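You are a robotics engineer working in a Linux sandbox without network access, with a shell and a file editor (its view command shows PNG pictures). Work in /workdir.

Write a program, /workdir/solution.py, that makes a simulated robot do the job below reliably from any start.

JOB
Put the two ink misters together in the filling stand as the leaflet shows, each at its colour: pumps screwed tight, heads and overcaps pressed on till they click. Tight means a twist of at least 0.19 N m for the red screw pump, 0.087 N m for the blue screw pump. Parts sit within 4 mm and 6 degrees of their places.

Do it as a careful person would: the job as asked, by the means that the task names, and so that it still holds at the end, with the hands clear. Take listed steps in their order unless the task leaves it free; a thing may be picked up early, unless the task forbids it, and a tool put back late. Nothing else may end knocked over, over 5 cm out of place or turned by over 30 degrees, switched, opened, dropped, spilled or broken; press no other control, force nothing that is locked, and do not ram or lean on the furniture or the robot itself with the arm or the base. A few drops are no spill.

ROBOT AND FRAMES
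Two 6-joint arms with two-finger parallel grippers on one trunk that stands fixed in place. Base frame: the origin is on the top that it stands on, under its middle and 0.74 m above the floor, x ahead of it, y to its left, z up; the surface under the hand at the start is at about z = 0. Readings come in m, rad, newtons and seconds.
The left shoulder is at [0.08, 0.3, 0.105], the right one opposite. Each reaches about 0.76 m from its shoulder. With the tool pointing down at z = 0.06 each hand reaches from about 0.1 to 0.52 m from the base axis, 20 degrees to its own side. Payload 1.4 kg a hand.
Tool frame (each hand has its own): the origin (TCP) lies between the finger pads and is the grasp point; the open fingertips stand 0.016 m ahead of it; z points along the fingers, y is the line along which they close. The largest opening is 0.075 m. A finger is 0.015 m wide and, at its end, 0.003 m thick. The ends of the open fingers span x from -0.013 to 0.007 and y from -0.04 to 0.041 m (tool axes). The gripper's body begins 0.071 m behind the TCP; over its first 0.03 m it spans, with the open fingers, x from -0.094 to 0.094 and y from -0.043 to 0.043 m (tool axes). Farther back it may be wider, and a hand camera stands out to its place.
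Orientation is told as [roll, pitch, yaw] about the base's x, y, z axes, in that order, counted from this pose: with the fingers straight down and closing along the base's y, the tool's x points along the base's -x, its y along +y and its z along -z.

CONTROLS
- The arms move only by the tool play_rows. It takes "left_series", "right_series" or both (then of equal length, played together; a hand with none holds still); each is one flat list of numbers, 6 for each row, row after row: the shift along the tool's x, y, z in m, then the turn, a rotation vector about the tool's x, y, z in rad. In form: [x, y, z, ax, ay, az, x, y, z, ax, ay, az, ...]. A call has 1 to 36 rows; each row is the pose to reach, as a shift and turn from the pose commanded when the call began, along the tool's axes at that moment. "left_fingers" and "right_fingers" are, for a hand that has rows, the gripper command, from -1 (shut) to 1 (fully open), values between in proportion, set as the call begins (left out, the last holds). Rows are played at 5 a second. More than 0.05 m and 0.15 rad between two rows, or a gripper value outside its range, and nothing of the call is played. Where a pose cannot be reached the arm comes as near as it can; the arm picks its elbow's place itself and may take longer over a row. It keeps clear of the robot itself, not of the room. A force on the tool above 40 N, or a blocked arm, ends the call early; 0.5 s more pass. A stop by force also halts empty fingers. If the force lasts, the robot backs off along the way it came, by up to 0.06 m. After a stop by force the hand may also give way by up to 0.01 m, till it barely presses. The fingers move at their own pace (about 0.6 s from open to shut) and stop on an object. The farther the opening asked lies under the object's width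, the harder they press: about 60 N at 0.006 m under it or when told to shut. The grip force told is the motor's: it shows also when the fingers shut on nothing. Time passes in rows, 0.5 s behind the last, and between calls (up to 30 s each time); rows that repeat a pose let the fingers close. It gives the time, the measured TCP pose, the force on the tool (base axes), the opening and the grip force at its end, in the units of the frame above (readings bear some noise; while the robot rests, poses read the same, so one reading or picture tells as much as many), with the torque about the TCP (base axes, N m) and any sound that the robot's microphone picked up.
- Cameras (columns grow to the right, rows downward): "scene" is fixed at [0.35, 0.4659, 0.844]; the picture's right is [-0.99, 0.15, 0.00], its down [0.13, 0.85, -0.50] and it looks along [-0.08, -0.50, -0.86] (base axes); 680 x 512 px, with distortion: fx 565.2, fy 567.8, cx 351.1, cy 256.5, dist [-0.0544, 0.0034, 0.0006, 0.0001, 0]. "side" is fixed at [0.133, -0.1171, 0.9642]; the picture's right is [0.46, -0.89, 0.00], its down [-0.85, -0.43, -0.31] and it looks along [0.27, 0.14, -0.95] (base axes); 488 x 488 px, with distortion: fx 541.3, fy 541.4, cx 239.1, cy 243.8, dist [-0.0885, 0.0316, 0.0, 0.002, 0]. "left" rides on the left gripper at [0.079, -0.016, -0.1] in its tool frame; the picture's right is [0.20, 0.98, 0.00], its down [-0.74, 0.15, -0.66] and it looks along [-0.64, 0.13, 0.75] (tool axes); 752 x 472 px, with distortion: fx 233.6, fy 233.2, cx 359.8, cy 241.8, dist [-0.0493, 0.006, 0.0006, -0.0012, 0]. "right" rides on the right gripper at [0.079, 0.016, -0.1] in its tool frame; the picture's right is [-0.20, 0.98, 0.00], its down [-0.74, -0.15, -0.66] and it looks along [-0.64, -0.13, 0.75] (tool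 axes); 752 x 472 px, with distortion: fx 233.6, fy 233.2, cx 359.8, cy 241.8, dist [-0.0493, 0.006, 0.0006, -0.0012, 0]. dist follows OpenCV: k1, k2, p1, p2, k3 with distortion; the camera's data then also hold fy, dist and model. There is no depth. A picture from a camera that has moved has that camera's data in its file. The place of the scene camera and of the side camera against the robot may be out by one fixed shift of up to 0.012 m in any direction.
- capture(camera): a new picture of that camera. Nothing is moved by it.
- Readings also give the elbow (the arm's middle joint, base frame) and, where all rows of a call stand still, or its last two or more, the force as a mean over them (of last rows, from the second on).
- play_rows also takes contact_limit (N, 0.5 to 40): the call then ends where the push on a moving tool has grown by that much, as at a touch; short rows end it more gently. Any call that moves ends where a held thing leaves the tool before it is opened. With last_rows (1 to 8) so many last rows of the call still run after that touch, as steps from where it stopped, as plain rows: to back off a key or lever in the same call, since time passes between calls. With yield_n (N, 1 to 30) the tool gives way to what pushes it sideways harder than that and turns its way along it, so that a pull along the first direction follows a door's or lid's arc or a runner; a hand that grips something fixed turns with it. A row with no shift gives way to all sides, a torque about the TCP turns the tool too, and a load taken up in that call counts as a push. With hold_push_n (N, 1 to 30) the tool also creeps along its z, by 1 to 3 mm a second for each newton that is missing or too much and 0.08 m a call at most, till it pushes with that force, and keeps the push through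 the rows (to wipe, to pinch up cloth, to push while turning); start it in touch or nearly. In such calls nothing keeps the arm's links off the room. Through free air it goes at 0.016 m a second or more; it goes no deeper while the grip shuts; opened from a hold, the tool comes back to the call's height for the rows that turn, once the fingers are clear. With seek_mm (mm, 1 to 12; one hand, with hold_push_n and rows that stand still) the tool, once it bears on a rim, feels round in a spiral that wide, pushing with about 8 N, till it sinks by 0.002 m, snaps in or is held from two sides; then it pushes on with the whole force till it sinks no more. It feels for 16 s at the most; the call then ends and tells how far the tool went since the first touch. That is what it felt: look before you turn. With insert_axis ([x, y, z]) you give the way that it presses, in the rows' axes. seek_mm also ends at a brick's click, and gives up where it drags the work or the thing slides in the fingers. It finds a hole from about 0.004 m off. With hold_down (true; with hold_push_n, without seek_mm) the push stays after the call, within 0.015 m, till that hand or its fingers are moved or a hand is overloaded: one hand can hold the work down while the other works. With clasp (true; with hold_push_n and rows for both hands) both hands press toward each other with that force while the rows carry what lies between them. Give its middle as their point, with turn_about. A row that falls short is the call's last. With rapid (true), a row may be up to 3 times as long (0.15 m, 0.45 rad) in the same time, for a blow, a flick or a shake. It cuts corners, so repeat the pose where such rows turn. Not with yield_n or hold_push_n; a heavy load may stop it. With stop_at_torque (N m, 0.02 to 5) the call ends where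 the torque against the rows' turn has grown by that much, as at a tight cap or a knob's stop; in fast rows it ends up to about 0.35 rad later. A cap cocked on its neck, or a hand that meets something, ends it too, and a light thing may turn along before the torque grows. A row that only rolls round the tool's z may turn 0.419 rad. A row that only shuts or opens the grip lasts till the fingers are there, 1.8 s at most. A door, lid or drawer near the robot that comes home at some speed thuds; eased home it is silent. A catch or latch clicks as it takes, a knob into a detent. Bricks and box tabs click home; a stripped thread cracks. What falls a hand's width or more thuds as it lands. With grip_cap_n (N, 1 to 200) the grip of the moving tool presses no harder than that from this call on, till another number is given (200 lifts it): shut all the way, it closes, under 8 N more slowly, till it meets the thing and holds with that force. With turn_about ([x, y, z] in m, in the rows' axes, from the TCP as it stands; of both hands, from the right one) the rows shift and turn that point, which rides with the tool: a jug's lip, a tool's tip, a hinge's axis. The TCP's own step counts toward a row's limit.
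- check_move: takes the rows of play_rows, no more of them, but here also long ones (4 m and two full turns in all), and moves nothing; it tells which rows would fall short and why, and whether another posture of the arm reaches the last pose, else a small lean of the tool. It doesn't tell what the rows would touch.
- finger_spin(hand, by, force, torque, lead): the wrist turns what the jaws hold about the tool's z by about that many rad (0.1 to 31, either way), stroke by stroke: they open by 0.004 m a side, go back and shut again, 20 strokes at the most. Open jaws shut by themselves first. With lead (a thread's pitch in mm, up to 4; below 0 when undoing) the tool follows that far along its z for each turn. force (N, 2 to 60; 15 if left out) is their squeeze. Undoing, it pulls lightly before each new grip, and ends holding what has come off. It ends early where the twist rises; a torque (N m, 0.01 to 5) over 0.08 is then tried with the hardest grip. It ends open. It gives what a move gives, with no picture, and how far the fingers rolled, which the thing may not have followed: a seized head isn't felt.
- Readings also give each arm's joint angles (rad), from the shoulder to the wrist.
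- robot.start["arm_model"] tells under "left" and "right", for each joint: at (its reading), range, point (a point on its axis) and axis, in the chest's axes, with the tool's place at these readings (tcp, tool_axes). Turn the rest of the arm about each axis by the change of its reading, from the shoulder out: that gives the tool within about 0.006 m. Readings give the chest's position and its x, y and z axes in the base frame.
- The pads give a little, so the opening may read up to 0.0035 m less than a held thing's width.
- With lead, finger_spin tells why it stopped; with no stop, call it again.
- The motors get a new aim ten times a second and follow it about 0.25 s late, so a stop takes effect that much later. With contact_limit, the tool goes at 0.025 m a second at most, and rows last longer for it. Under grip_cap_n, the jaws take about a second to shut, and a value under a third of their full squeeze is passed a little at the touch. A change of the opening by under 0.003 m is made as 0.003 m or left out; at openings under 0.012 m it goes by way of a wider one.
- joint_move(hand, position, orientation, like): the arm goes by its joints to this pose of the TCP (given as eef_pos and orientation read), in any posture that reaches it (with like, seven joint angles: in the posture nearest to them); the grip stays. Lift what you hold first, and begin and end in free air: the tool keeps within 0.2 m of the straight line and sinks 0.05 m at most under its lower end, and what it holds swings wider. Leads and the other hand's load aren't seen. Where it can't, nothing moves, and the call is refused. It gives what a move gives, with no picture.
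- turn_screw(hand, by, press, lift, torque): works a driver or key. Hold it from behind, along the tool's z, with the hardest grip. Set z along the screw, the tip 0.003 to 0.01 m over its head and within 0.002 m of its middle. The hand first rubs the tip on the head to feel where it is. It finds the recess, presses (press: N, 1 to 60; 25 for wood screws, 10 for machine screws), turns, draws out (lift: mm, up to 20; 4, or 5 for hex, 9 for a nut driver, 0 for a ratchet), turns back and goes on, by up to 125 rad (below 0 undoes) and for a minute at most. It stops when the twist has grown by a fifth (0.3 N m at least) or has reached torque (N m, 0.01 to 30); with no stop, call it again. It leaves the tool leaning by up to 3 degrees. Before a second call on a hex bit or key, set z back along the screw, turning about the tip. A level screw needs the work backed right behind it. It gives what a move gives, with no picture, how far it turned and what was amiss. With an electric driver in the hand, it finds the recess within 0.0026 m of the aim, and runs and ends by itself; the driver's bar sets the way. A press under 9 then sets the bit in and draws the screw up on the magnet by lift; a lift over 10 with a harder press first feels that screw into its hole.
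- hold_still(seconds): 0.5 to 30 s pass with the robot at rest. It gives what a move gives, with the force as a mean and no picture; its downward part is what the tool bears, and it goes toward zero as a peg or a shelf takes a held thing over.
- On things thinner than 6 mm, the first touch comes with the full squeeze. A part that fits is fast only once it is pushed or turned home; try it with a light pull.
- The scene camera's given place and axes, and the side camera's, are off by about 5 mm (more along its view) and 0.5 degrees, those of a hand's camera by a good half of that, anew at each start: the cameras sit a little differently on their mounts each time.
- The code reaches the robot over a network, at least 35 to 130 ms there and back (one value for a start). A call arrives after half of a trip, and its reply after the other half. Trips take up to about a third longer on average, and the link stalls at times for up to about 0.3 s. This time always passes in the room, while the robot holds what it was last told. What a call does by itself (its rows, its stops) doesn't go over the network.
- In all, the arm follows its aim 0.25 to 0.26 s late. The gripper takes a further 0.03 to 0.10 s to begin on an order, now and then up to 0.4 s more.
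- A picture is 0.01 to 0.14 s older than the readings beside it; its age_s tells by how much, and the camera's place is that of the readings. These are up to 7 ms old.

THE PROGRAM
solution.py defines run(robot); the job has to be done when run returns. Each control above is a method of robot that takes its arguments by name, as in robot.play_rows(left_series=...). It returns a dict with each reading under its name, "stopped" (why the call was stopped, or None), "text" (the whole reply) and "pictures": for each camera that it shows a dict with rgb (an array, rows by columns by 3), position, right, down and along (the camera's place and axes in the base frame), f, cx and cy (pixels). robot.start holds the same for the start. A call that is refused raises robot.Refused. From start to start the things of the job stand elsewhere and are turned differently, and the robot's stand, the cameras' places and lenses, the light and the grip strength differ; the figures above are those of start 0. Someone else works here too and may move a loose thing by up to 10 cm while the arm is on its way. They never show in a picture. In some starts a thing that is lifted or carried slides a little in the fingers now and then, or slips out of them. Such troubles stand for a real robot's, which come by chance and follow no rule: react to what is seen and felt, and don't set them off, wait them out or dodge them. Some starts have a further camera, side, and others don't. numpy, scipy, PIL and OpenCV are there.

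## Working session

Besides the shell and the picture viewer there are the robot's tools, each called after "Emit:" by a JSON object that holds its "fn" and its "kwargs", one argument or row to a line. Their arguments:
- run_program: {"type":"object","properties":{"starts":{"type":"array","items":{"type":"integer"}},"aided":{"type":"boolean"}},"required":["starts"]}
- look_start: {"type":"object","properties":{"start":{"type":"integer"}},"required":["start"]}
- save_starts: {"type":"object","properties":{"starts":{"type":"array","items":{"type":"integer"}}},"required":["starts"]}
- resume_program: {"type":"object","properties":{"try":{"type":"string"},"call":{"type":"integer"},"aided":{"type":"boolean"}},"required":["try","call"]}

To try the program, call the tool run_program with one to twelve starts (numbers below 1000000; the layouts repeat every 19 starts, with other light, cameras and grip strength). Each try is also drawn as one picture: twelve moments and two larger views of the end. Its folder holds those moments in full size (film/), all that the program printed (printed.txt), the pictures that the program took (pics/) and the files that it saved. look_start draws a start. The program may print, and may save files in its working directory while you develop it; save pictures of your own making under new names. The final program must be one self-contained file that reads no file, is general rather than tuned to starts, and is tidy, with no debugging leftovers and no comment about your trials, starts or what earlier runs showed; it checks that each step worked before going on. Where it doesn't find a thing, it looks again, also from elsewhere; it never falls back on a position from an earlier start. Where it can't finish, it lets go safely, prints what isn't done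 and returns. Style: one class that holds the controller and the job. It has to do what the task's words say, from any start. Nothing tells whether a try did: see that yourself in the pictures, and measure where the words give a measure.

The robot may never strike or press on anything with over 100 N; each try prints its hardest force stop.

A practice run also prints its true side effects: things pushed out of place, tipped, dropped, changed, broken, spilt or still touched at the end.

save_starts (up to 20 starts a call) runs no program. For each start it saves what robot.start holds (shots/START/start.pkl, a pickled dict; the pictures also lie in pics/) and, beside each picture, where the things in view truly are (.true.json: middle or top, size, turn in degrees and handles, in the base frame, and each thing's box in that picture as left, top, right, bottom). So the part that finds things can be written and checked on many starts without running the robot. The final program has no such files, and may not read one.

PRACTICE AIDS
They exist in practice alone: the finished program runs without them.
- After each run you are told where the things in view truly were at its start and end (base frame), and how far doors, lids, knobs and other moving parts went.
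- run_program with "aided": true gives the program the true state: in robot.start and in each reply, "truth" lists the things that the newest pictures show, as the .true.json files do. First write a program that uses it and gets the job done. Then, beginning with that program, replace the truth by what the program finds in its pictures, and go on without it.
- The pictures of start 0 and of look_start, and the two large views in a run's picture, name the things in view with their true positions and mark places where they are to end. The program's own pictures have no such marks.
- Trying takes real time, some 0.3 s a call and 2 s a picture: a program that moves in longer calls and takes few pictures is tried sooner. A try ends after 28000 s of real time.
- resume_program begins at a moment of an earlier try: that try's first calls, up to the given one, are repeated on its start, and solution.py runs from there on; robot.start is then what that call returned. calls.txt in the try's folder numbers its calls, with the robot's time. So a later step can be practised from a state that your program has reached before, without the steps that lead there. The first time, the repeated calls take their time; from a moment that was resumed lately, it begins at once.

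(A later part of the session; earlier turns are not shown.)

```bash
cd /workdir; cat src/30_shapes.py src/45_planning.py
```

```text
# ---------------------------------------------------------------- shapes (given in mm)

def convex(points, tint=None, edged=None):
    points = np.asarray(points, float) / 1000
    hull, centre = ConvexHull(points), (points.min(0) + points.max(0)) / 2
    return Record(points=points, planes=np.unique(hull.equations.round(7), axis=0), centre=centre, tint=tint,
                  radius=np.linalg.norm(points - centre, axis=1).max(), girth=np.sqrt(hull.area / 4 / np.pi),
                  edged=bool(tint) if edged is None else edged)


def lathe(tint, *profile, x=0, edged=None):
    angles = np.arange(24) * np.pi / 12
    return convex([(x + r * np.cos(a), r * np.sin(a), h) for h, r in profile for a in angles], tint, edged)


def block(tint, xs, ys, zs):
    return convex([(x, y, z) for x in xs for y in ys for z in zs], tint)


def finger(*sections):
    """A piece of a finger from sections of (z, far edge, thickness); its pad is the plane y = 0."""
    return convex([(x, y, z) for z, far, thick in sections for x in (7, far) for y in (0, thick)])


SHAPES = {
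    "bottle": [lathe("ink", (0, 17), (33.4, 17), edged=False), lathe(None, (33.4, 17.1), (57.3, 17.1), edged=True),
               lathe("ink", (57.3, 17), (67, 17), (70, 15.8), (74, 10)), lathe("ink", (74, 9.7), (86, 9.7))],
    "pump": [lathe("ink", (0.3, 13.5), (13.5, 13.5)), lathe("ink", (13.5, 9.5), (21.5, 9.5)),
             lathe(None, (21.5, 4), (30, 2)), lathe(None, (-63, 2), (0, 4))],
    "head": [lathe("ink", (0.4, 7.2), (11, 7.2), (13.4, 6.6))],
    "cap": [lathe("ink", (0, 12.4), (1, 12.8), (29.6, 12.8), (30.8, 12))],
    "stand": [block("wood", (-85, 85), (-40, 40), (4.3, 30)), block("red", (-63, -27), (-35, -19), (30, 30.5)),
              block("blue", (27, 63), (-35, -19), (30, 30.5))],
    "rack": [block(None, (-75, 75), (-35, 35), (0, 6)), block(None, (-75, 75), (-20, 20), (68, 74)),
             block(None, (-75, -67), (-20, 20), (6, 68)), block(None, (67, 75), (-20, 20), (6, 68))],
    "board": [block(None, (-170, 170), (-420, 420), (0, 8))],
    "leaflet": [convex([(x, y, z) for x, z in ((172, 0), (313, 265), (600, 265), (600, 0)) for y in (-900, 900)])],
    "table": [block(None, (-300, 900), (-900, 900), (-90, 0)), lathe(None, (0, 60), (900, 60))],
    "base": [lathe(None, (0, 60), (150, 60))],
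    "finger": [finger((16, -7, 3), (0, -20, 8), (-20, -42, 16), (-40, -62, 28)),
               finger((-40, -62, 28), (-55, -94, 38), (-70, -94, 38))],
    "hand": [block(None, (-94, 7), (-45, 45), (-93, -66)), lathe(None, (-190, 31), (-93, 31), x=-44),
             block(None, (-15, 80), (-22, 22), (-128, -112)), block(None, (82, 100), (-32, 32), (-135, -101))],
}
# How a thing can rest: the tilt of its axis, the height of its origin, and how many turns about the vertical to try.
RESTS = {"bottle": ((0, 0, 1), (np.pi / 2, 0.017, 16)), "pump": ((0, 0, 1), (np.pi / 2, 0.0135, 12)),
         "head": ((0, 0, 1), (np.pi / 2, 0.007, 5)), "cap": ((0, 0, 1), (np.pi / 2, 0.013, 5)), "stand": ((0, 0, 60),)}
FINGER_SIDES = (np.eye(3), np.diag([1.0, -1.0, 1.0]))


def make_thing(kind, colour=None, t=None, r=np.eye(3)):
    """missed is the number of the view from which on its place is unknown; facing tells that its ends are told apart;
    joined, that it is counted as a piece of its bottle; tried lists the grips and pushes that didn't do."""
    return Record(kind=kind, colour=colour, pieces=SHAPES[kind], t=t, r=r, missed=1 if t is None else None, since=0,
                  facing=kind not in SMALL, clicked=False, seated=False, joined=False, tried=[], put_off=0)


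def moved(thing, t, r):
    return Record(**{**vars(thing), "t": t, "r": r})


def plumb(thing):
    return thing.r[2, 2] > 0.996


def aslant(thing):
    return 0.05 < abs(thing.r[2, 2]) < 0.9


def lowest(thing):
    return min((piece.points @ thing.r[2]).min() for piece in thing.pieces) + thing.t[2]


def laid(thing, spot, r):
    """The thing on a spot of the board."""
    return moved(thing, np.r_[spot[:2], MAT_Z - lowest(moved(thing, np.zeros(3), r))], r)


def relative(thing, p, r):
    """A thing's pose in the frame of what carries it."""
    return Record(thing=thing, t=(thing.t - p) @ r, r=r.T @ thing.r)


def carried(held, p, r):
    """Where a thing is when what carries it has this pose."""
    return moved(held.thing, p + r @ held.t, r @ held.r)


def gripper_things(p, r, opening):
    return [make_thing("hand", None, p, r)] + [make_thing("finger", None, p + r @ side[1] * opening / 2, r @ side)
                                               for side in FINGER_SIDES]


def mount(view, arm):
    """Notes in a view the pose of the tool that carries its camera, and the gripper that hides a part of it."""
    r = view.r @ (turn(arm.errors[33:]) @ view.shot.mount_r).T
    view.tool = view.t - r @ (view.shot.mount_t + arm.errors[30:33]), r
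    view.gripper = gripper_things(*view.tool, view.opening)


def square_in_fingers(held):
    """The shut pads set a part's axis along them or square to them."""
    axis, size = held.r[:, 2], PARTS[held.thing.kind]
    by_ends = abs(axis[1]) > 0.7
    wanted = unit(axis * ([0, 1, 0] if by_ends else [1, 0, 1]))
    pivot = (size.length / 2 if by_ends else size.height) * UP
    middle = held.t + held.r @ pivot
    held.r = turn(np.cross(axis, wanted)) @ held.r
    held.t = middle - held.r @ pivot


def name_of(thing):
    return f"{thing.colour} {thing.kind}" if thing.colour else thing.kind


def middle_of(thing):
    return thing.t + thing.r @ np.mean([piece.centre for piece in thing.pieces if piece.edged], 0)


def tint_of(thing, piece):
    return thing.colour if piece.tint == "ink" else piece.tint


def cast(things, origin, directions):
    """For each line of sight: how far it runs, and the piece and the tint that it meets."""
    depth = np.full(len(directions), np.inf)
    pieces, tints = np.zeros(len(directions), int), np.full(len(directions), "", "U4")
    for thing in things:
        o, d = (origin - thing.t) @ thing.r, directions @ thing.r
        for piece in thing.pieces:
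            way = piece.centre - o
            near = np.flatnonzero(way @ way - np.maximum(d @ way, 0) ** 2 < piece.radius ** 2)
            if len(near):
                rate = d[near] @ piece.planes[:, :3].T
                reach = -(piece.planes @ np.r_[o, 1]) / np.where(np.abs(rate) < 1e-9, 1e-9, rate)
                enter = np.where(rate < 0, reach, 0).max(1)
                hit = (enter < np.minimum(np.where(rate >= 0, reach, 9).min(1), depth[near])) & (enter > 0)
                near = near[hit]
                depth[near], pieces[near], tints[near] = enter[hit], id(piece), tint_of(thing, piece) or ""
    return Record(depths=depth, pieces=pieces, tints=tints)


def clearance(things, points, enough=0.03):
    """How far (at least) each point is from the things, up to enough."""
    flat = points.reshape(-1, 3)
    gaps = np.full(len(flat), enough)
    for thing in things:
        corners = np.vstack([piece.points for piece in thing.pieces]) @ thing.r.T + thing.t
        near = np.flatnonzero(((flat > corners.min(0) - enough) & (flat < corners.max(0) + enough)).all(1))
        local = (flat[near] - thing.t) @ thing.r
        for piece in thing.pieces:
            close = ((local > piece.points.min(0) - enough) & (local < piece.points.max(0) + enough)).all(1)
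            gap = (local[close] @ piece.planes[:, :3].T + piece.planes[:, 3]).max(1)
            gaps[near[close]] = np.minimum(gaps[near[close]], gap)
    return gaps.reshape(points.shape[:-1])


# ---------------------------------------------------------------- grips and free space

def surface(pieces, spacing):
    """Points spread over the pieces' corners, edges and faces."""
    clouds = []
    for piece in pieces:
        n = int(2 * piece.radius / spacing) + 1
        weights = np.array(sorted(((i, j, n - i - j) for i in range(n + 1) for j in range(n + 1 - i)), key=min)) / n
        points = np.einsum("wk,tkc->wtc", weights, piece.points[ConvexHull(piece.points).simplices]).reshape(-1, 3)
        clouds += [piece.points, points[np.unique(np.round(points / spacing), axis=0, return_index=True)[1]]]
    return np.vstack(clouds)


FINGER_CLOUD = np.vstack([surface(SHAPES["finger"][:1], 0.006), surface(SHAPES["finger"][1:], 0.02)])
HAND_CLOUD = surface(SHAPES["hand"], 0.022)
SPINS = about(2, np.radians(np.arange(0, 360, 10)))
FINGERTIP, CORNER = np.array([0.004, 0.0, 0.016]), np.array([0.007, 0.0, 0.016])


def margins(arm, q, opening, things, load):
    """The free space (m) round an arm in each posture, less an allowance that grows away from the fingertips."""
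    p, r, joints, _ = true_chain(arm, q)
    finger = FINGER_CLOUD + np.reshape(opening, (-1, 1, 1)) * [0, 0.5, 0] + np.zeros((len(q), 1, 1))
    rest = np.vstack([HAND_CLOUD, load]) + np.zeros((len(q), 1, 1))
    cloud = np.concatenate([rest, finger, finger * [1, -1, 1]], 1)
    points = cloud @ inverse(r) + p[:, None]
    gaps = clearance(things, points + 0.0025 * UP) - 0.04 * np.linalg.norm((cloud - FINGERTIP)[..., ::2], axis=-1)
    forearm = joints[:, 2:3] + (joints[:, 3:4] - joints[:, 2:3]) * np.linspace(0.2, 1, 7)[:, None]
    links = clearance(things, np.concatenate([forearm, joints[:, 4:]], 1), 0.08) - 0.045
    upper, body = joints[:, 2:3] - joints[:, 1:2], points[:, :len(HAND_CLOUD)] - joints[:, 1:2]
    nearest = np.clip((body * upper).sum(-1, keepdims=True) / (upper ** 2).sum(-1, keepdims=True), 0, 1) * upper
    return np.concatenate([gaps, links, np.linalg.norm(body - nearest, axis=-1) - 0.045], 1).min(1)


def rate(arm, p, r, opening, lift, things, load=np.zeros((0, 3)), wanted=True):
    """Joint angles for tool poses, and their worth (about 1 at best, below 0.25 useless): room in the joints and
    round the hand, on the way down from lift above."""
    shape = r.shape[:-2]
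    p, r = np.broadcast_to(p, shape + (3,)).reshape(-1, 3), r.reshape(-1, 3, 3)
    opening = np.broadcast_to(opening, shape).ravel()
    q, room, space = np.zeros((2, len(p), 6)), np.full(len(p), -1.0), np.full(len(p), 0.03)
    k = np.flatnonzero(np.ravel(wanted) & (r[:, 2, 2] < -0.12) & (np.linalg.norm(p - arm.points[1], axis=1) < 0.75))
    if len(k):
        q[:, k], rooms = solve_joints(arm, p[k] + np.array([0, lift])[:, None, None] * UP, r[k])
        room[k] = np.where(np.abs(q[0, k] - q[1, k]).max(1) < 1, rooms.min(0), -1)
    for part in (0, 0.25, 0.6, 1) if lift else (0,):
        k = np.flatnonzero((room > 0.05) & (space > 0.002))
        if len(k):
            between = q[0, k] + (q[1, k] - q[0, k]) * part
            space[k] = np.minimum(space[k], margins(arm, between, opening[k], things, load))
    worth = np.minimum(np.minimum(space / 0.008, room / 0.2), 1)
    worth = np.where(worth > 0.25, worth + 0.1 * np.minimum(space / 0.02, 1) + 0.1 * np.minimum(room / 0.6, 1), 0)
    return q[0].reshape(shape + (6,)), worth.reshape(shape)


def grip_styles(kind):
    """Tool poses on a part, in its frame: from the side at every pitch, and for the small parts also by their two ends
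    and off the middle of the pads."""
    part = PARTS[kind]
    small = kind in SMALL
    pitches = np.radians(np.arange(-170, 181, 10))
    r = np.concatenate([hand_pose(0 * pitches, pitches), about(0, [-np.pi / 2, np.pi / 2][:2 * small]) @ DOWN])
    by_ends = np.arange(len(r)) >= len(pitches)
    p = np.where(by_ends, part.length / 2, part.height)[:, None] * UP - r[..., 2] * part.depth
    awkward = np.r_[0.2 * np.abs(pitches - 0.3), [0.2] * 2 * small]
    shifts = (0, -0.003, 0.003) if kind == "head" else (0,)
    return Record(p=np.vstack([p + shift * r[..., 0] for shift in shifts]), r=np.vstack([r] * len(shifts)),
                  width=np.tile(np.where(by_ends, part.length, part.width), len(shifts)),
                  awkward=np.concatenate([awkward + 100 * abs(shift) for shift in shifts]))


def rate_grips(arm, thing, styles, things, limit):
    """For each style of grip, its best turn about the part's axis: worth (up to limit), tool pose and opening."""
    frames = thing.r @ SPINS
    p, r = thing.t + apply(frames, styles.p[:, None]), frames @ styles.r[:, None]
    rows, skew = np.arange(len(p)), np.abs(r[..., 2, 1])
    best = Record(worth=np.zeros(len(p)), p=p[:, 0], r=r[:, 0], opening=styles.width)
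    for gap, share in ((0.008, 1.2), (0.004, 0.66)):
        opening, most = styles.width + 2 * gap, np.minimum(limit, share)
        worth = rate(arm, p, r, opening[:, None], PARTS[thing.kind].lift, things,
                     wanted=(skew < 0.37) & (best.worth < most)[:, None])[1] * (1 - 0.5 * skew)
        k = worth.argmax(1)
        found = Record(worth=np.minimum(worth[rows, k], most), p=p[rows, k], r=r[rows, k], opening=opening)
        better = found.worth > best.worth
        for key, values in vars(found).items():
            values[~better] = vars(best)[key][~better]
        best = found
    return best


def raised(arm, q, z):
    """A posture with the tool lifted to z, leaning outward as far as the wrist needs it."""
    p, r = true_chain(arm, q)[:2]
    if p[2] >= z:
        return q
    outward = unit((p - arm.points[0]) * [1, 1, 0])
    leans = turn(np.cross(outward, UP) * np.arange(0, 1.01, 0.1)[:, None])
    postures, room = solve_joints(arm, np.r_[p[:2], z], leans @ r, np.tile(q, (len(leans), 1)))
    return postures[(room > 0.04).argmax()] if (room > 0.04).any() else None


def spaced(arm, stations, step):
    """Postures along a way through joint stations, the tool at most step (m) and a matching turn apart."""
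    blend = np.linspace(0, 1, 11)[1:, None]
    dense = np.vstack([stations[0]] + [a + (b - a) * blend for a, b in zip(stations, stations[1:])])
    p, r = chain(arm, dense)[:2]
    lengths = np.maximum(np.linalg.norm(np.diff(p, axis=0), axis=1) / step,
                         np.linalg.norm(turn_of(r[1:] @ inverse(r[:-1])), axis=1) / min(0.12, 6 * step))
    marks = np.r_[0, np.cumsum(lengths + 1e-9)]
    wanted = np.linspace(0, marks[-1], int(marks[-1]) + 2)[1:]
    return np.stack([np.interp(wanted, marks, dense[:, i]) for i in range(6)], 1)


def route(arm, start, goal, opening, things, load):
    """Joint stations of a free way, up, across and down, or None."""
    ends = true_chain(arm, np.array([start, goal]))[0]
    at_ends = np.minimum(margins(arm, np.array([start, goal]), opening, things, load), 0.018)
    best, best_spare = None, -0.012
    for detour, z in product((False, True), (0.14, 0.17, 0.2, 0.23, 0.26, 0.3)):
        tops = [raised(arm, q, z) for q in (start, goal)]
        if any(q is None for q in tops):
            continue
        middle = [(tops[0] + tops[1]) / 2 + [0, -0.25, 0, 0, 0, 0]] * detour
        stations = np.array([start, tops[0], *middle, tops[1], goal])
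        way = spaced(arm, stations, 0.012)
        away = np.linalg.norm(true_chain(arm, way)[0][:, None] - ends, axis=-1)
        needed = np.minimum((at_ends + 0.1 * away).min(1), 0.018) - 0.002
        spare = (margins(arm, way, opening, things, load) - needed).min()
        if spare > best_spare and ((way > arm.limits[:, 0]) & (way < arm.limits[:, 1])).all():
            best, best_spare = stations, spare
        if best_spare >= 0:
            break
    return best
```

```bash
cd /workdir; sed -n 1,480p src/50_control.py
```

```text
class Misters:
    """The controller of the two arms and the job that it does. A step that goes wrong raises RuntimeError."""

    def __init__(self, robot):
        self.robot = robot
        self.now = dict(robot.start)
        self.arms = {hand: make_arm(robot.start, hand) for hand in HANDS}
        for hand, arm in self.arms.items():
            arm.command, arm.adrift, arm.parked, arm.low = self.joints(hand), True, False, 0.0
            arm.play, arm.droop, arm.lag = np.zeros(6), np.zeros(6), FRICTION.copy()
            side = 1 if hand == "left" else -1
            poses = [([x, side * y, z], hand_pose(side * heading, lean, side * way))
                     for x, y, z, heading, lean, way in SURVEY]
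            arm.survey = [solve_joints(arm, p, r, model=chain)[0] for p, r in poses]
        self.room = [make_thing("table", None, np.zeros(3))]
        self.things = {key: make_thing(*key) for key in [("stand", None), *product(PARTS, HOLES)]}
        self.views, self.pictures, self.sweeps = [], 0, 0
        self.current, self.choice, self.held = None, None, None

    # ------------------------------------------------------------ readings

    def call(self, name, **arguments):
        try:
            reply = getattr(self.robot, name)(**arguments)
        except self.robot.Refused as refusal:
            raise RuntimeError(f"{name} was refused: {refusal}") from None
        self.now.update(reply)
        if self.current and any(sound in str(reply.get("heard")) for sound in ("snap", "click")):
            self.current.clicked = True
        return reply

    def read_pose(self, hand):
        roll, pitch, yaw = self.now[hand + "_orientation"]
        return np.array(self.now[hand + "_eef_pos"]), about(2, yaw) @ about(1, pitch) @ about(0, roll) @ DOWN

    def joints(self, hand):
        coarse = np.array(self.now[hand + "_joint angles"])[JOINTS]
        return (coarse + solve_joints(self.arms[hand], *self.read_pose(hand), coarse, chain, 2)[0]) / 2

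    def pose(self, hand):
        return true_chain(self.arms[hand], self.joints(hand), self.arms[hand].play)[:2]

    def opening(self, hand):
        return self.now[hand + "_opening"]

    # ------------------------------------------------------------ motion

    def play(self, hand, postures, **options):
        """Plays joint commands as rows, with further rows between those that lie too far apart."""
        arm = self.arms[hand]
        postures = np.clip(np.vstack([arm.command, postures]), arm.limits[:, 0] + 0.004, arm.limits[:, 1] - 0.004)
        p, r = chain(arm, postures)[:2]
        sizes = np.maximum(np.linalg.norm(np.diff(p, axis=0), axis=1) / 0.046,
                           np.linalg.norm(turn_of(r[1:] @ inverse(r[:-1])), axis=1) / 0.143)
        rows = np.vstack([np.linspace(a, b, int(size) + 2)[1:] for a, b, size in zip(postures, postures[1:], sizes)])
        arm.parked = False
        for first in range(0, len(rows), 36):
            (p0, r0), (p, r) = chain(arm, arm.command)[:2], chain(arm, rows[first:first + 36])[:2]
            series = np.c_[(p - p0) @ r0, turn_of(r0.T @ r)].ravel().tolist()
            stopped = self.call("play_rows", **{hand + "_series": series}, **options)["stopped"]
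            arm.command = self.joints(hand) if stopped else rows[first:first + 36][-1]
            arm.play = np.tanh((arm.command - arm.droop - self.joints(hand)) / 0.004)
            if stopped:
                arm.adrift = True
                raise RuntimeError(f"the {hand} arm was stopped: {stopped}")

    def grip(self, hand, opening, force=200):
        fingers = {hand + "_fingers": float(np.clip(opening / 0.0375 - 1, -1, 1))}
        self.play(hand, [self.arms[hand].command] * (4 if opening else 7), grip_cap_n=force, **fingers)

    def anchor(self, hand):
        """Rows count from the pose commanded last; a joint move in free air makes that pose known."""
        arm = self.arms[hand]
        command = solve_joints(arm, *self.read_pose(hand), self.joints(hand), chain)[0]
        self.call("joint_move", hand=hand, position=list(self.now[hand + "_eef_pos"]),
                  orientation=list(self.now[hand + "_orientation"]))
        arm.command, arm.adrift, arm.droop = command, False, np.zeros(6)

    def glide(self, hand, p, r, free=True):
        """A slow straight move that leads every joint by its friction, and in free air learns that friction."""
        arm, start = self.arms[hand], self.joints(hand)
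        p0, r0 = true_chain(arm, start)[:2]
        twist = turn_of(r @ r0.T)
        parts = np.linspace(0, 1, 3 + int(np.linalg.norm(p - p0) / 0.007 + np.linalg.norm(twist) / 0.06))[:, None]
        way, room = solve_joints(arm, p0 + (p - p0) * parts, turn(twist * parts) @ r0, start + 0 * parts)
        way = np.vstack([start, way[1:][np.cumprod(room[1:] > -0.05) > 0]])
        if len(way) > 1:
            signs = np.tanh(np.diff(way, axis=0) * len(way) / 0.003)
            leads = np.maximum(arm.lag, free * signs[0] * (arm.command - arm.droop - start))
            rows = way[1:] + leads * signs + arm.droop
            self.play(hand, np.vstack([rows, rows[-1]]))
            steady = free * (np.abs(way[-1] - start) > 0.012) * (np.abs(signs.mean(0)) > 0.9)
            lag = np.clip((rows[-1] - arm.droop - self.joints(hand)) * signs[-1], 0.003, 0.03)
            arm.lag += 0.5 * steady * (lag - arm.lag)

    def shift(self, hand, rise, free=True):
        p, r = self.pose(hand)
        self.glide(hand, p + rise * UP, r, free)

    def place(self, hand, goal, tolerance=0.001):
        """Brings the joints to a posture closely: shakes off their friction and makes up for the arm's droop."""
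        arm = self.arms[hand]
        p, r = true_chain(arm, goal)[:2]
        if np.linalg.norm(p - self.pose(hand)[0]) > 0.005:
            self.glide(hand, p, r)
        for _ in range(3):
            centre = goal + arm.droop
            self.play(hand, np.vstack([centre, centre + SHAKE, centre]))
            arm.play = np.zeros(6)
            arm.droop = np.clip(arm.droop + 0.7 * (goal - self.joints(hand)), -0.025, 0.025)
            if np.linalg.norm(p - self.pose(hand)[0]) < tolerance:
                break

    def swing(self, hand, point, depth):
        """Lowers a point of the tool by the shoulder alone, so that the other joints stay exactly where they are."""
        arm, q = self.arms[hand], self.joints(hand)
        p, r, points, axes = true_chain(arm, q)
        angle = -depth / jacobian(p + r @ point, points, axes)[2, 1]
        goal = arm.command.copy()
        goal[1] = q[1] + arm.droop[1] + np.sign(angle) * arm.lag[1] + angle
        self.play(hand, np.linspace(arm.command, goal, 3 + int(abs(goal[1] - arm.command[1]) / 0.006))[1:])

    def bearing(self, hand, q, force):
        """The commands with which the fingertips push down with a force in these postures."""
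        arm = self.arms[hand]
        p, r, points, axes = true_chain(arm, q)
        torques = -force * jacobian(p + apply(r, FINGERTIP), points, axes)[..., 2, :]
        return q + arm.droop + torques / STIFFNESS + FRICTION * [0, 1, 1, 0, 0, 0] * np.sign(force)

    def push(self, hand, q, force):
        command = self.bearing(hand, q, force)
        self.play(hand, np.vstack([spaced(self.arms[hand], [self.arms[hand].command, command], 0.008), command]))

    def withdraw(self, hand):
        """Goes straight up from where the hand has been working low."""
        arm = self.arms[hand]
        height, arm.low = arm.low - self.pose(hand)[0][2], 0.0
        if height > 0.003:
            self.shift(hand, height, free=False)

    def way(self, hand, goal):
        arm = self.arms[hand]
        return route(arm, self.joints(hand), goal, self.opening(hand), self.obstacles(hand), self.load(hand))

    def best_reached(self, options, rise=0.0):
        """Of options, each with a merit, a hand and a tool pose, the best that a free way leads over, or None."""
        for option in sorted(options, key=lambda option: -option.merit)[:24]:
            option.q, room = solve_joints(self.arms[option.hand], option.p + rise * UP, option.r)
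            if room >= 0 and self.way(option.hand, option.q) is not None:
                return option
        return None

    def travel(self, hand, goal):
        """Takes a hand to a posture over a free way, the other one parked."""
        for other, arm in self.arms.items():
            if other != hand and not arm.parked:
                self.park(other)
        self.fly(hand, goal)

    def fly(self, hand, goal):
        arm = self.arms[hand]
        self.withdraw(hand)
        if arm.adrift:
            self.anchor(hand)
        stations = self.way(hand, goal)
        if stations is None:
            raise RuntimeError(f"the {hand} arm has no free way")
        stations = [arm.command, *(stations[1:] + arm.droop)]
        self.play(hand, np.vstack([np.vstack([spaced(arm, [a, b], 0.03), b]) for a, b in zip(stations, stations[1:])
                                   if a is stations[0] or np.abs(a - b).max() > 1e-3]))

    def park(self, hand):
        self.fly(hand, self.arms[hand].survey[-1])
        self.arms[hand].parked = True

    # ------------------------------------------------------------ the scene

    def resting(self, *but):
        """The room and the things whose places are known."""
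        but += (self.held.thing,) if self.held else ()
        return self.room + [thing for thing in self.things.values()
                            if thing.t is not None and not thing.joined and not any(thing is other for other in but)]

    def obstacles(self, hand, *but):
        other = self.arms[HANDS[hand == "left"]]
        return self.resting(*but) + gripper_things(*true_chain(other, other.survey[-1])[:2], 0.075)

    def load(self, hand):
        if not self.held or self.held.hand != hand:
            return np.zeros((0, 3))
        return surface(self.held.thing.pieces, 0.012) @ self.held.r.T + self.held.t

    def base_of(self, part):
        return self.things[("stand", None) if part.kind == "bottle" else ("bottle", part.colour)]

    def on_axis(self, part, z):
        """The point at a height on the axis of the part's place."""
        base = self.base_of(part)
        foot = base.t + base.r @ HOLES[part.colour] if part.kind == "bottle" else base.t
        return foot + base.r[:, 2] * (z - foot[2])

    def home(self, part):
        """The part where it is to be let go of."""
        return moved(part, self.on_axis(part, PARTS[part.kind].seat + THREAD * (part.kind == "pump")), np.eye(3))

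    def at_home(self, part):
        highest = self.home(part).t[2] + (0.0045 if part.kind == "cap" else 0.0035)
        return (np.linalg.norm(part.t - self.on_axis(part, part.t[2])) < 0.003 and plumb(part)
                and PARTS[part.kind].seat - 0.003 < part.t[2] < highest)

    # ------------------------------------------------------------ seeing

    def look(self, hand, free=True):
        """A picture from a hand, its camera placed by the arm's calibration and by the board's grid."""
        arm = self.arms[hand]
        free = free and not (self.held and self.held.thing.kind == "bottle")
        view = make_view(self.call("capture", camera=hand)["pictures"][hand])
        p, r = self.read_pose(hand)
        shot = Record(q=self.joints(hand), play=arm.play, mount_t=(view.t - p) @ r, mount_r=r.T @ view.r)
        view.t, view.r, j = camera_pose(arm, shot)
        information = gauge(view, j @ arm.spread @ j.T + POSE_NOISE * (4 if free else 16))
        if information is not None and free:
            shot.t, shot.r, shot.information = view.t, view.r, information
            arm.shots.append(shot)
            calibrate(arm)
        self.pictures += 1
        view.hand, view.shot, view.number, view.opening = hand, shot, self.pictures, self.opening(hand)
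        view.slack = 2.0 if information is None else 0.5
        mount(view, arm)
        self.views = self.views[-39:] + [view]
        if information is not None and view.t[2] > 0.14:
            self.review(view)
        return view

    def around(self, thing, view):
        """What else may hide the thing in a view."""
        holds_other = self.held and self.held.thing is not thing and self.held.hand == view.hand
        return self.resting(thing) + ([carried(self.held, *view.tool)] if holds_other else [])

    def review(self, view):
        """Notes the things that a view shows not to be where they were. If they are many, the view is at fault."""
        fits = [(thing, fit_thing(thing, [view], self.around(thing, view), resting_doubt(thing, 0.003), (6, 3)))
                for thing in self.resting() if thing.kind in RESTS and thing.missed is None and not thing.seated]
        gone = [thing for thing, fit in fits if fit.expected > 30 and fit.support < 0.25]
        if len(gone) > 2:
            view.slack = 2.0
        else:
            for thing in gone:
                thing.missed = view.number

    def follow(self, thing, view):
        """Updates a resting thing's place from one view. In the fingers' shade a part of its outline has to do."""
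        others, reaches, wedged = self.around(thing, view), (14, 8, 5, 3, 2), False
        fit = near = fit_thing(thing, [view], others, resting_doubt(thing, 0.001))
        if near.expected < 12:
            return
        if near.support < 0.65:
            fit = favoured(near, fit_thing(thing, [view], others, resting_doubt(thing), reaches))
            if thing.seated:
                tipped = favoured(near, fit_thing(thing, [view], others, wedging_doubt(), reaches))
                wedged = tipped.support > fit.support and not plumb(tipped)
        if fit.support > 0.58 and not wedged:
            thing.t, thing.r, thing.missed = fit.t, fit.r, None
        elif wedged or near.support < 0.4 or np.linalg.norm(near.t - thing.t) > 0.002:
            thing.missed = thing.missed or view.number
            raise RuntimeError(f"the {name_of(thing)} isn't seen where it was")

    def confirm(self, part, view, planned, others_too=True):
        """Makes sure that a plan still holds."""
        self.follow(part, view)
        if np.linalg.norm(part.t - planned) > 0.004 or others_too and any(thing.missed for thing in self.resting()):
            raise RuntimeError("things have moved")

    def look_at(self, point, way=None):
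        """A view of a point from a direction, or else from one that the latest views haven't had."""
        r = hand_pose(np.arange(24) * np.pi / 12, np.array([[0.0], [0.3], [0.6]])) + np.zeros((4, 1, 1, 1, 1))
        p = point - r[..., 0] * 0.025 - r[..., 2] * np.array([0.05, 0.09, 0.13, 0.16])[:, None, None, None]
        p, r = p[p[..., 2] > 0.135], r[p[..., 2] > 0.135]
        sights = p + r @ [0.079, 0, -0.1] - point
        far, sights = np.linalg.norm(sights, axis=1), unit(sights)
        if way is None:
            earlier = unit([view.t - point for view in self.views[-4:]])
            merit = np.minimum(np.arccos(np.clip(sights @ earlier.T, -1, 1)).min(1), 0.7)
        else:
            merit = 2 * sights @ way
        merit += (cast(self.resting(), point + 0.003 * UP, sights).depths > far) - 2 * far
        options = []
        for hand in [self.held.hand] if self.held else HANDS:
            arm = self.arms[hand]
            worth = rate(arm, p, r, self.opening(hand), 0, self.obstacles(hand), self.load(hand))[1]
            options += [Record(merit=worth[k] + merit[k] - 0.15 * arm.parked, hand=hand, p=p[k], r=r[k])
                        for k in np.flatnonzero(worth > 0.7)]
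        best = self.best_reached(options)
        if not best:
            raise RuntimeError("no camera can be brought to look")
        self.travel(best.hand, best.q)
        return self.look(best.hand)

    def sweep(self):
        """Views of the whole board, with the cameras turned differently from one time to the next."""
        roll, self.sweeps = np.eye(6)[5] * (0, 0.5, -0.5, 0.25, -0.25)[self.sweeps % 5], self.sweeps + 1
        for hand in [self.held.hand] if self.held else HANDS:
            arm = self.arms[hand]
            for q in arm.survey:
                self.travel(hand, np.clip(q + roll, arm.limits[:, 0] + 0.02, arm.limits[:, 1] - 0.02))
                self.look(hand)

    def link_arms(self):
        """Each arm counts the grid's cells from its own readings; the stand as both see it makes the counts agree."""
        known = self.room + [make_thing("board", None, find_board(self.views))]
        sides = [[view for view in self.views if view.hand == hand] for hand in HANDS]
        stand = best_fit(fit for views in sides for fit in search(make_thing("stand"), views, known))
        if not stand:
            return False
        shifted = [moved(stand, stand.t + GRID * np.r_[cells, 0], stand.r) for cells in product(range(-3, 4), repeat=2)]
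        stands = [best_fit(fit_thing(guess, views, known, resting_doubt(guess, 0.002), (3, 2)) for guess in shifted)
                  for views in sides]
        if min(stand.support for stand in stands) < 0.6:
            return False
        arm, shift = self.arms["right"], np.round((stands[0].t - stands[1].t) / GRID) * GRID
        arm.errors[:3] += shift
        for record in arm.shots + [view for view in self.views if view.hand == "right"]:
            record.t = record.t + shift
        for view in self.views:
            mount(view, self.arms[view.hand])
        middle = find_board(self.views)
        self.room += [make_thing("board", None, middle), make_thing("leaflet", None, middle)]
        self.room += [make_thing("base", None, (arm.points[0] + arm.errors[:3]) * [1, 1, 0])
                      for arm in self.arms.values()]
        return True

    def possible(self, fit, known):
        """No part lies inside another thing, or lower on its mister than its seat."""
        if fit.kind not in PARTS:
            return True
        if np.linalg.norm(fit.t - self.on_axis(fit, fit.t[2])) < 0.006:
            return fit.t[2] > PARTS[fit.kind].seat - 0.003
        centres = np.array([piece.centre for piece in fit.pieces if piece.edged])
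        return clearance(known, centres @ fit.r.T + fit.t).min() > 0.003

    def candidate(self, thing):
        """The best place for a missed thing in the views since then: loose, or on its mister."""
        views = [view for view in self.views if view.number >= thing.missed]
        known = [other for other in self.resting(thing) if other.missed is None]
        fits = search(thing, views, known)
        if thing.seated:
            fits += [fit_thing(self.home(thing), views[-6:], known, resting_doubt(thing), WIDE)]
        if thing is self.current:
            home, doubt = self.home(thing), np.diag([0.001, 0.001, 0.003, 0.01, 0.01, 0.01]) ** 2
            fits += [fit_thing(moved(home, home.t + rise * UP, home.r), views[-6:], known, doubt, WIDE)
                     for rise in (-0.005, 0, 0.005, 0.012, 0.022)]
        fits = sorted((fit for fit in fits if self.possible(fit, known)), key=lambda fit: -fit.support)
        if fits and fits[0].support < 0.75:
            freer = (leaning(fit, views, known) for fit in fits[:4])
            return favoured(fits[0], best_fit(fit for fit in freer if self.possible(fit, known)) or fits[0])
        return best_fit(fits)

    def find(self, thing):
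        """Finds a missed thing again: in the latest views, then from other sides, then all over the board."""
        for attempt in range(12):
            fit = self.candidate(thing)
            if fit and fit.support > 0.64 and fit.sightings > 1:
                break
            likely = fit if fit and fit.support > (0.5 if attempt else 0.64) else thing
            if attempt % 4 == 3 or likely.t is None:
                thing.missed = self.pictures + 1
                self.sweep()
            else:
                self.look_at(middle_of(likely))
        else:
            raise RuntimeError(f"the {name_of(thing)} isn't found")
        thing.facing = thing.kind not in SMALL or thing.facing and np.linalg.norm(fit.t - thing.t) < 0.004
        thing.t, thing.r, thing.since, thing.missed = fit.t, fit.r, thing.missed, None
        if thing.seated:
            self.follow(self.base_of(thing), self.views[-1])
            thing.seated = self.at_home(thing)
        if thing.kind == "pump":
            self.place_rack()
        for other in self.things.values():
            if other.seated and thing.kind == "stand":
                other.t = self.home(other).t

    def place_rack(self):
        """The rack stands under the pumps that hang in it."""
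        hanging = [pump for pump in self.resting() if pump.kind == "pump" and pump.missed is None
                   and abs(pump.t[2] - RACK_Z) < 0.002 and pump.r[2, 2] > 0.99]
        if len(hanging) == 2:
            x, y, _ = hanging[1].t - hanging[0].t
            self.things.setdefault(("rack", None), make_thing("rack", None, np.zeros(3))).r = about(2, np.arctan2(y, x))
        rack = self.things.get(("rack", None))
        if rack and hanging:
            rack.t = np.mean([pump.t - rack.r @ HOOKS[pump.colour] for pump in hanging], 0) * [1, 1, 0] + MAT_Z * UP

    def refresh(self):
        for thing in list(self.things.values()):
            if thing.missed is not None and not thing.joined and not (self.held and self.held.thing is thing):
                self.find(thing)

    def tell_ends(self, part):
        """Makes the open end of a cap or head its foot, looking at its ends if the views so far don't tell."""
        length = PARTS[part.kind].length
        for attempt in range(4):
            evidence = hollowness(part, [view for view in self.views if view.number >= part.since], self.resting(part))
            if abs(evidence) > 0.8 or attempt == 3:
                break
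            axis = part.r[:, 2] * (np.sign(part.r[2, 2]) if abs(part.r[2, 2]) > 0.7 else (-1) ** attempt)
            self.follow(part, self.look_at(middle_of(part) + axis * (length / 2 + 0.002), unit(axis + 0.5 * UP)))
        if evidence < 0:
            part.t, part.r = part.t + part.r[:, 2] * length, part.r @ DOWN
        part.facing = True

    # ------------------------------------------------------------ picking and putting

    def open_spots(self, part):
        """An open spot of the board for each hand."""
        spots = self.room[1].t + list(product(np.arange(-0.11, 0.11, 0.02), np.arange(-0.34, 0.35, 0.02), [0.03]))
        openness = clearance(self.resting(part)[len(self.room):], spots, 0.07)
        return [spots[(openness - 0.15 * np.linalg.norm(spots[:, :2] - handy, axis=1)).argmax()]
                for handy in ((0.3, 0.16), (0.3, -0.16))]

    def grips(self, hand, posed, part, styles, limit=9.0):
        return rate_grips(self.arms[hand], posed, styles, self.obstacles(hand, part), limit)

    def detours(self, part):
        """Poses to let go of the part in, each with the worth of the best grip that takes it on from there to its
        place. A head or cap that is upside down is let go of aslant, so that it falls on its side."""
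        styles, spots, inverted, found = grip_styles(part.kind), self.open_spots(part), part.r[2, 2] < -0.5, []
        homes = {hand: self.grips(hand, self.home(part), part, styles).worth for hand in HANDS}
        rests = RESTS[part.kind][1:] if inverted or part.kind == "pump" else RESTS[part.kind]
        for spot, (tilt, _, _) in product(spots, rests):
            for spin in about(2, np.arange(12 if tilt else 1) * np.pi / 6):
                rest = laid(part, spot, spin @ about(1, tilt))
                onward = max((self.grips(hand, rest, part, styles, homes[hand]).worth - styles.awkward).max()
                             for hand in HANDS)
                found += [(laid(part, spot, spin @ about(1, tilt + slant)), max(onward, 0.05) - 0.2 * slant)
                          for slant in ((0, 0.25, 0.5) if inverted else (0,))]
        return found + [(laid(part, spot, part.r), -0.5) for spot in spots]

    def choose_grip(self, part):
        """A grip that also suits the part's place, or else a rest on the way. Grips that gave trouble count less."""
        styles = grip_styles(part.kind)
        picks = {hand: self.grips(hand, part, part, styles) for hand in HANDS}

        def options(posed, cost):
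            for hand, pick in picks.items():
                worth = self.grips(hand, posed, part, styles, pick.worth).worth
                for k in np.flatnonzero(worth):
                    yield Record(merit=worth[k] - styles.awkward[k] - cost - 0.25 * part.tried.count((hand, k)),
                                 hand=hand, style=k, p=pick.p[k], r=pick.r[k], opening=pick.opening[k],
                                 width=styles.width[k])

        found = list(options(self.home(part), 0))
        if all(option.merit < 0.2 for option in found) and any(pick.worth.any() for pick in picks.values()):
            found += [option for rest, onward in self.detours(part) for option in options(rest, 0.9 - min(onward, 0.6))]
        distinct = {(option.hand, option.style): option for option in sorted(found, key=lambda option: option.merit)}
        return self.best_reached(distinct.values(), PARTS[part.kind].lift)

    def choose_nudge(self, part):
        """A free way to push a part toward the open: the hand, the tool's pose behind the part, and its shift."""
        middle, things = middle_of(part), self.resting(part)[len(self.room):]
        cloud = surface([piece for piece in part.pieces if piece.edged], 0.008) @ part.r.T + part.t + 0.002 * UP
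        ways = about(2, np.arange(24) * np.pi / 12)[:, 0]
        gaps = clearance(things, cloud + ways[:, None, None] * np.linspace(0, 0.04, 5)[:, None, None]).min(-1)
        ends = middle + 0.04 * ways
        merit = clearance(things, ends, 0.07) - [0.01 * part.tried.count(k) for k in range(len(ways))]
        merit -= 0.5 * np.linalg.norm(ends[:, None] - self.open_spots(part), axis=2).min(1)
        r = hand_pose(np.arange(12)[:, None, None] * np.pi / 6, np.array([[0.15], [0.45], [0.75]]),
                      np.arange(8) * np.pi / 4).reshape(-1, 3, 3)
        for k in sorted(np.flatnonzero(gaps.min(1) > min(gaps[0, 0], 0.0015) - 0.0005), key=lambda k: -merit[k]):
            tips = middle - ways[k] * (((middle - cloud) @ ways[k]).max() + 0.012)
            p, options = np.r_[tips[:2], lowest(part) + 0.006] - r[..., 2] * FINGERTIP[2], []
            for hand, arm in self.arms.items():
                first, worth = rate(arm, p, r, 0, 0.04, self.obstacles(hand))
                for reach in (0.025, 0.05):
                    q, then = rate(arm, p + reach * ways[k], r, 0, 0.04, self.obstacles(hand, part), wanted=worth > 0)
                    worth = np.minimum(worth, then) * (np.abs(q - first).max(1) < 0.8)
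                options.append((worth.max(), hand, worth.argmax()))
            worth, hand, pose = max(options)
            if worth > 0.4:
                part.tried.append(int(k))
```

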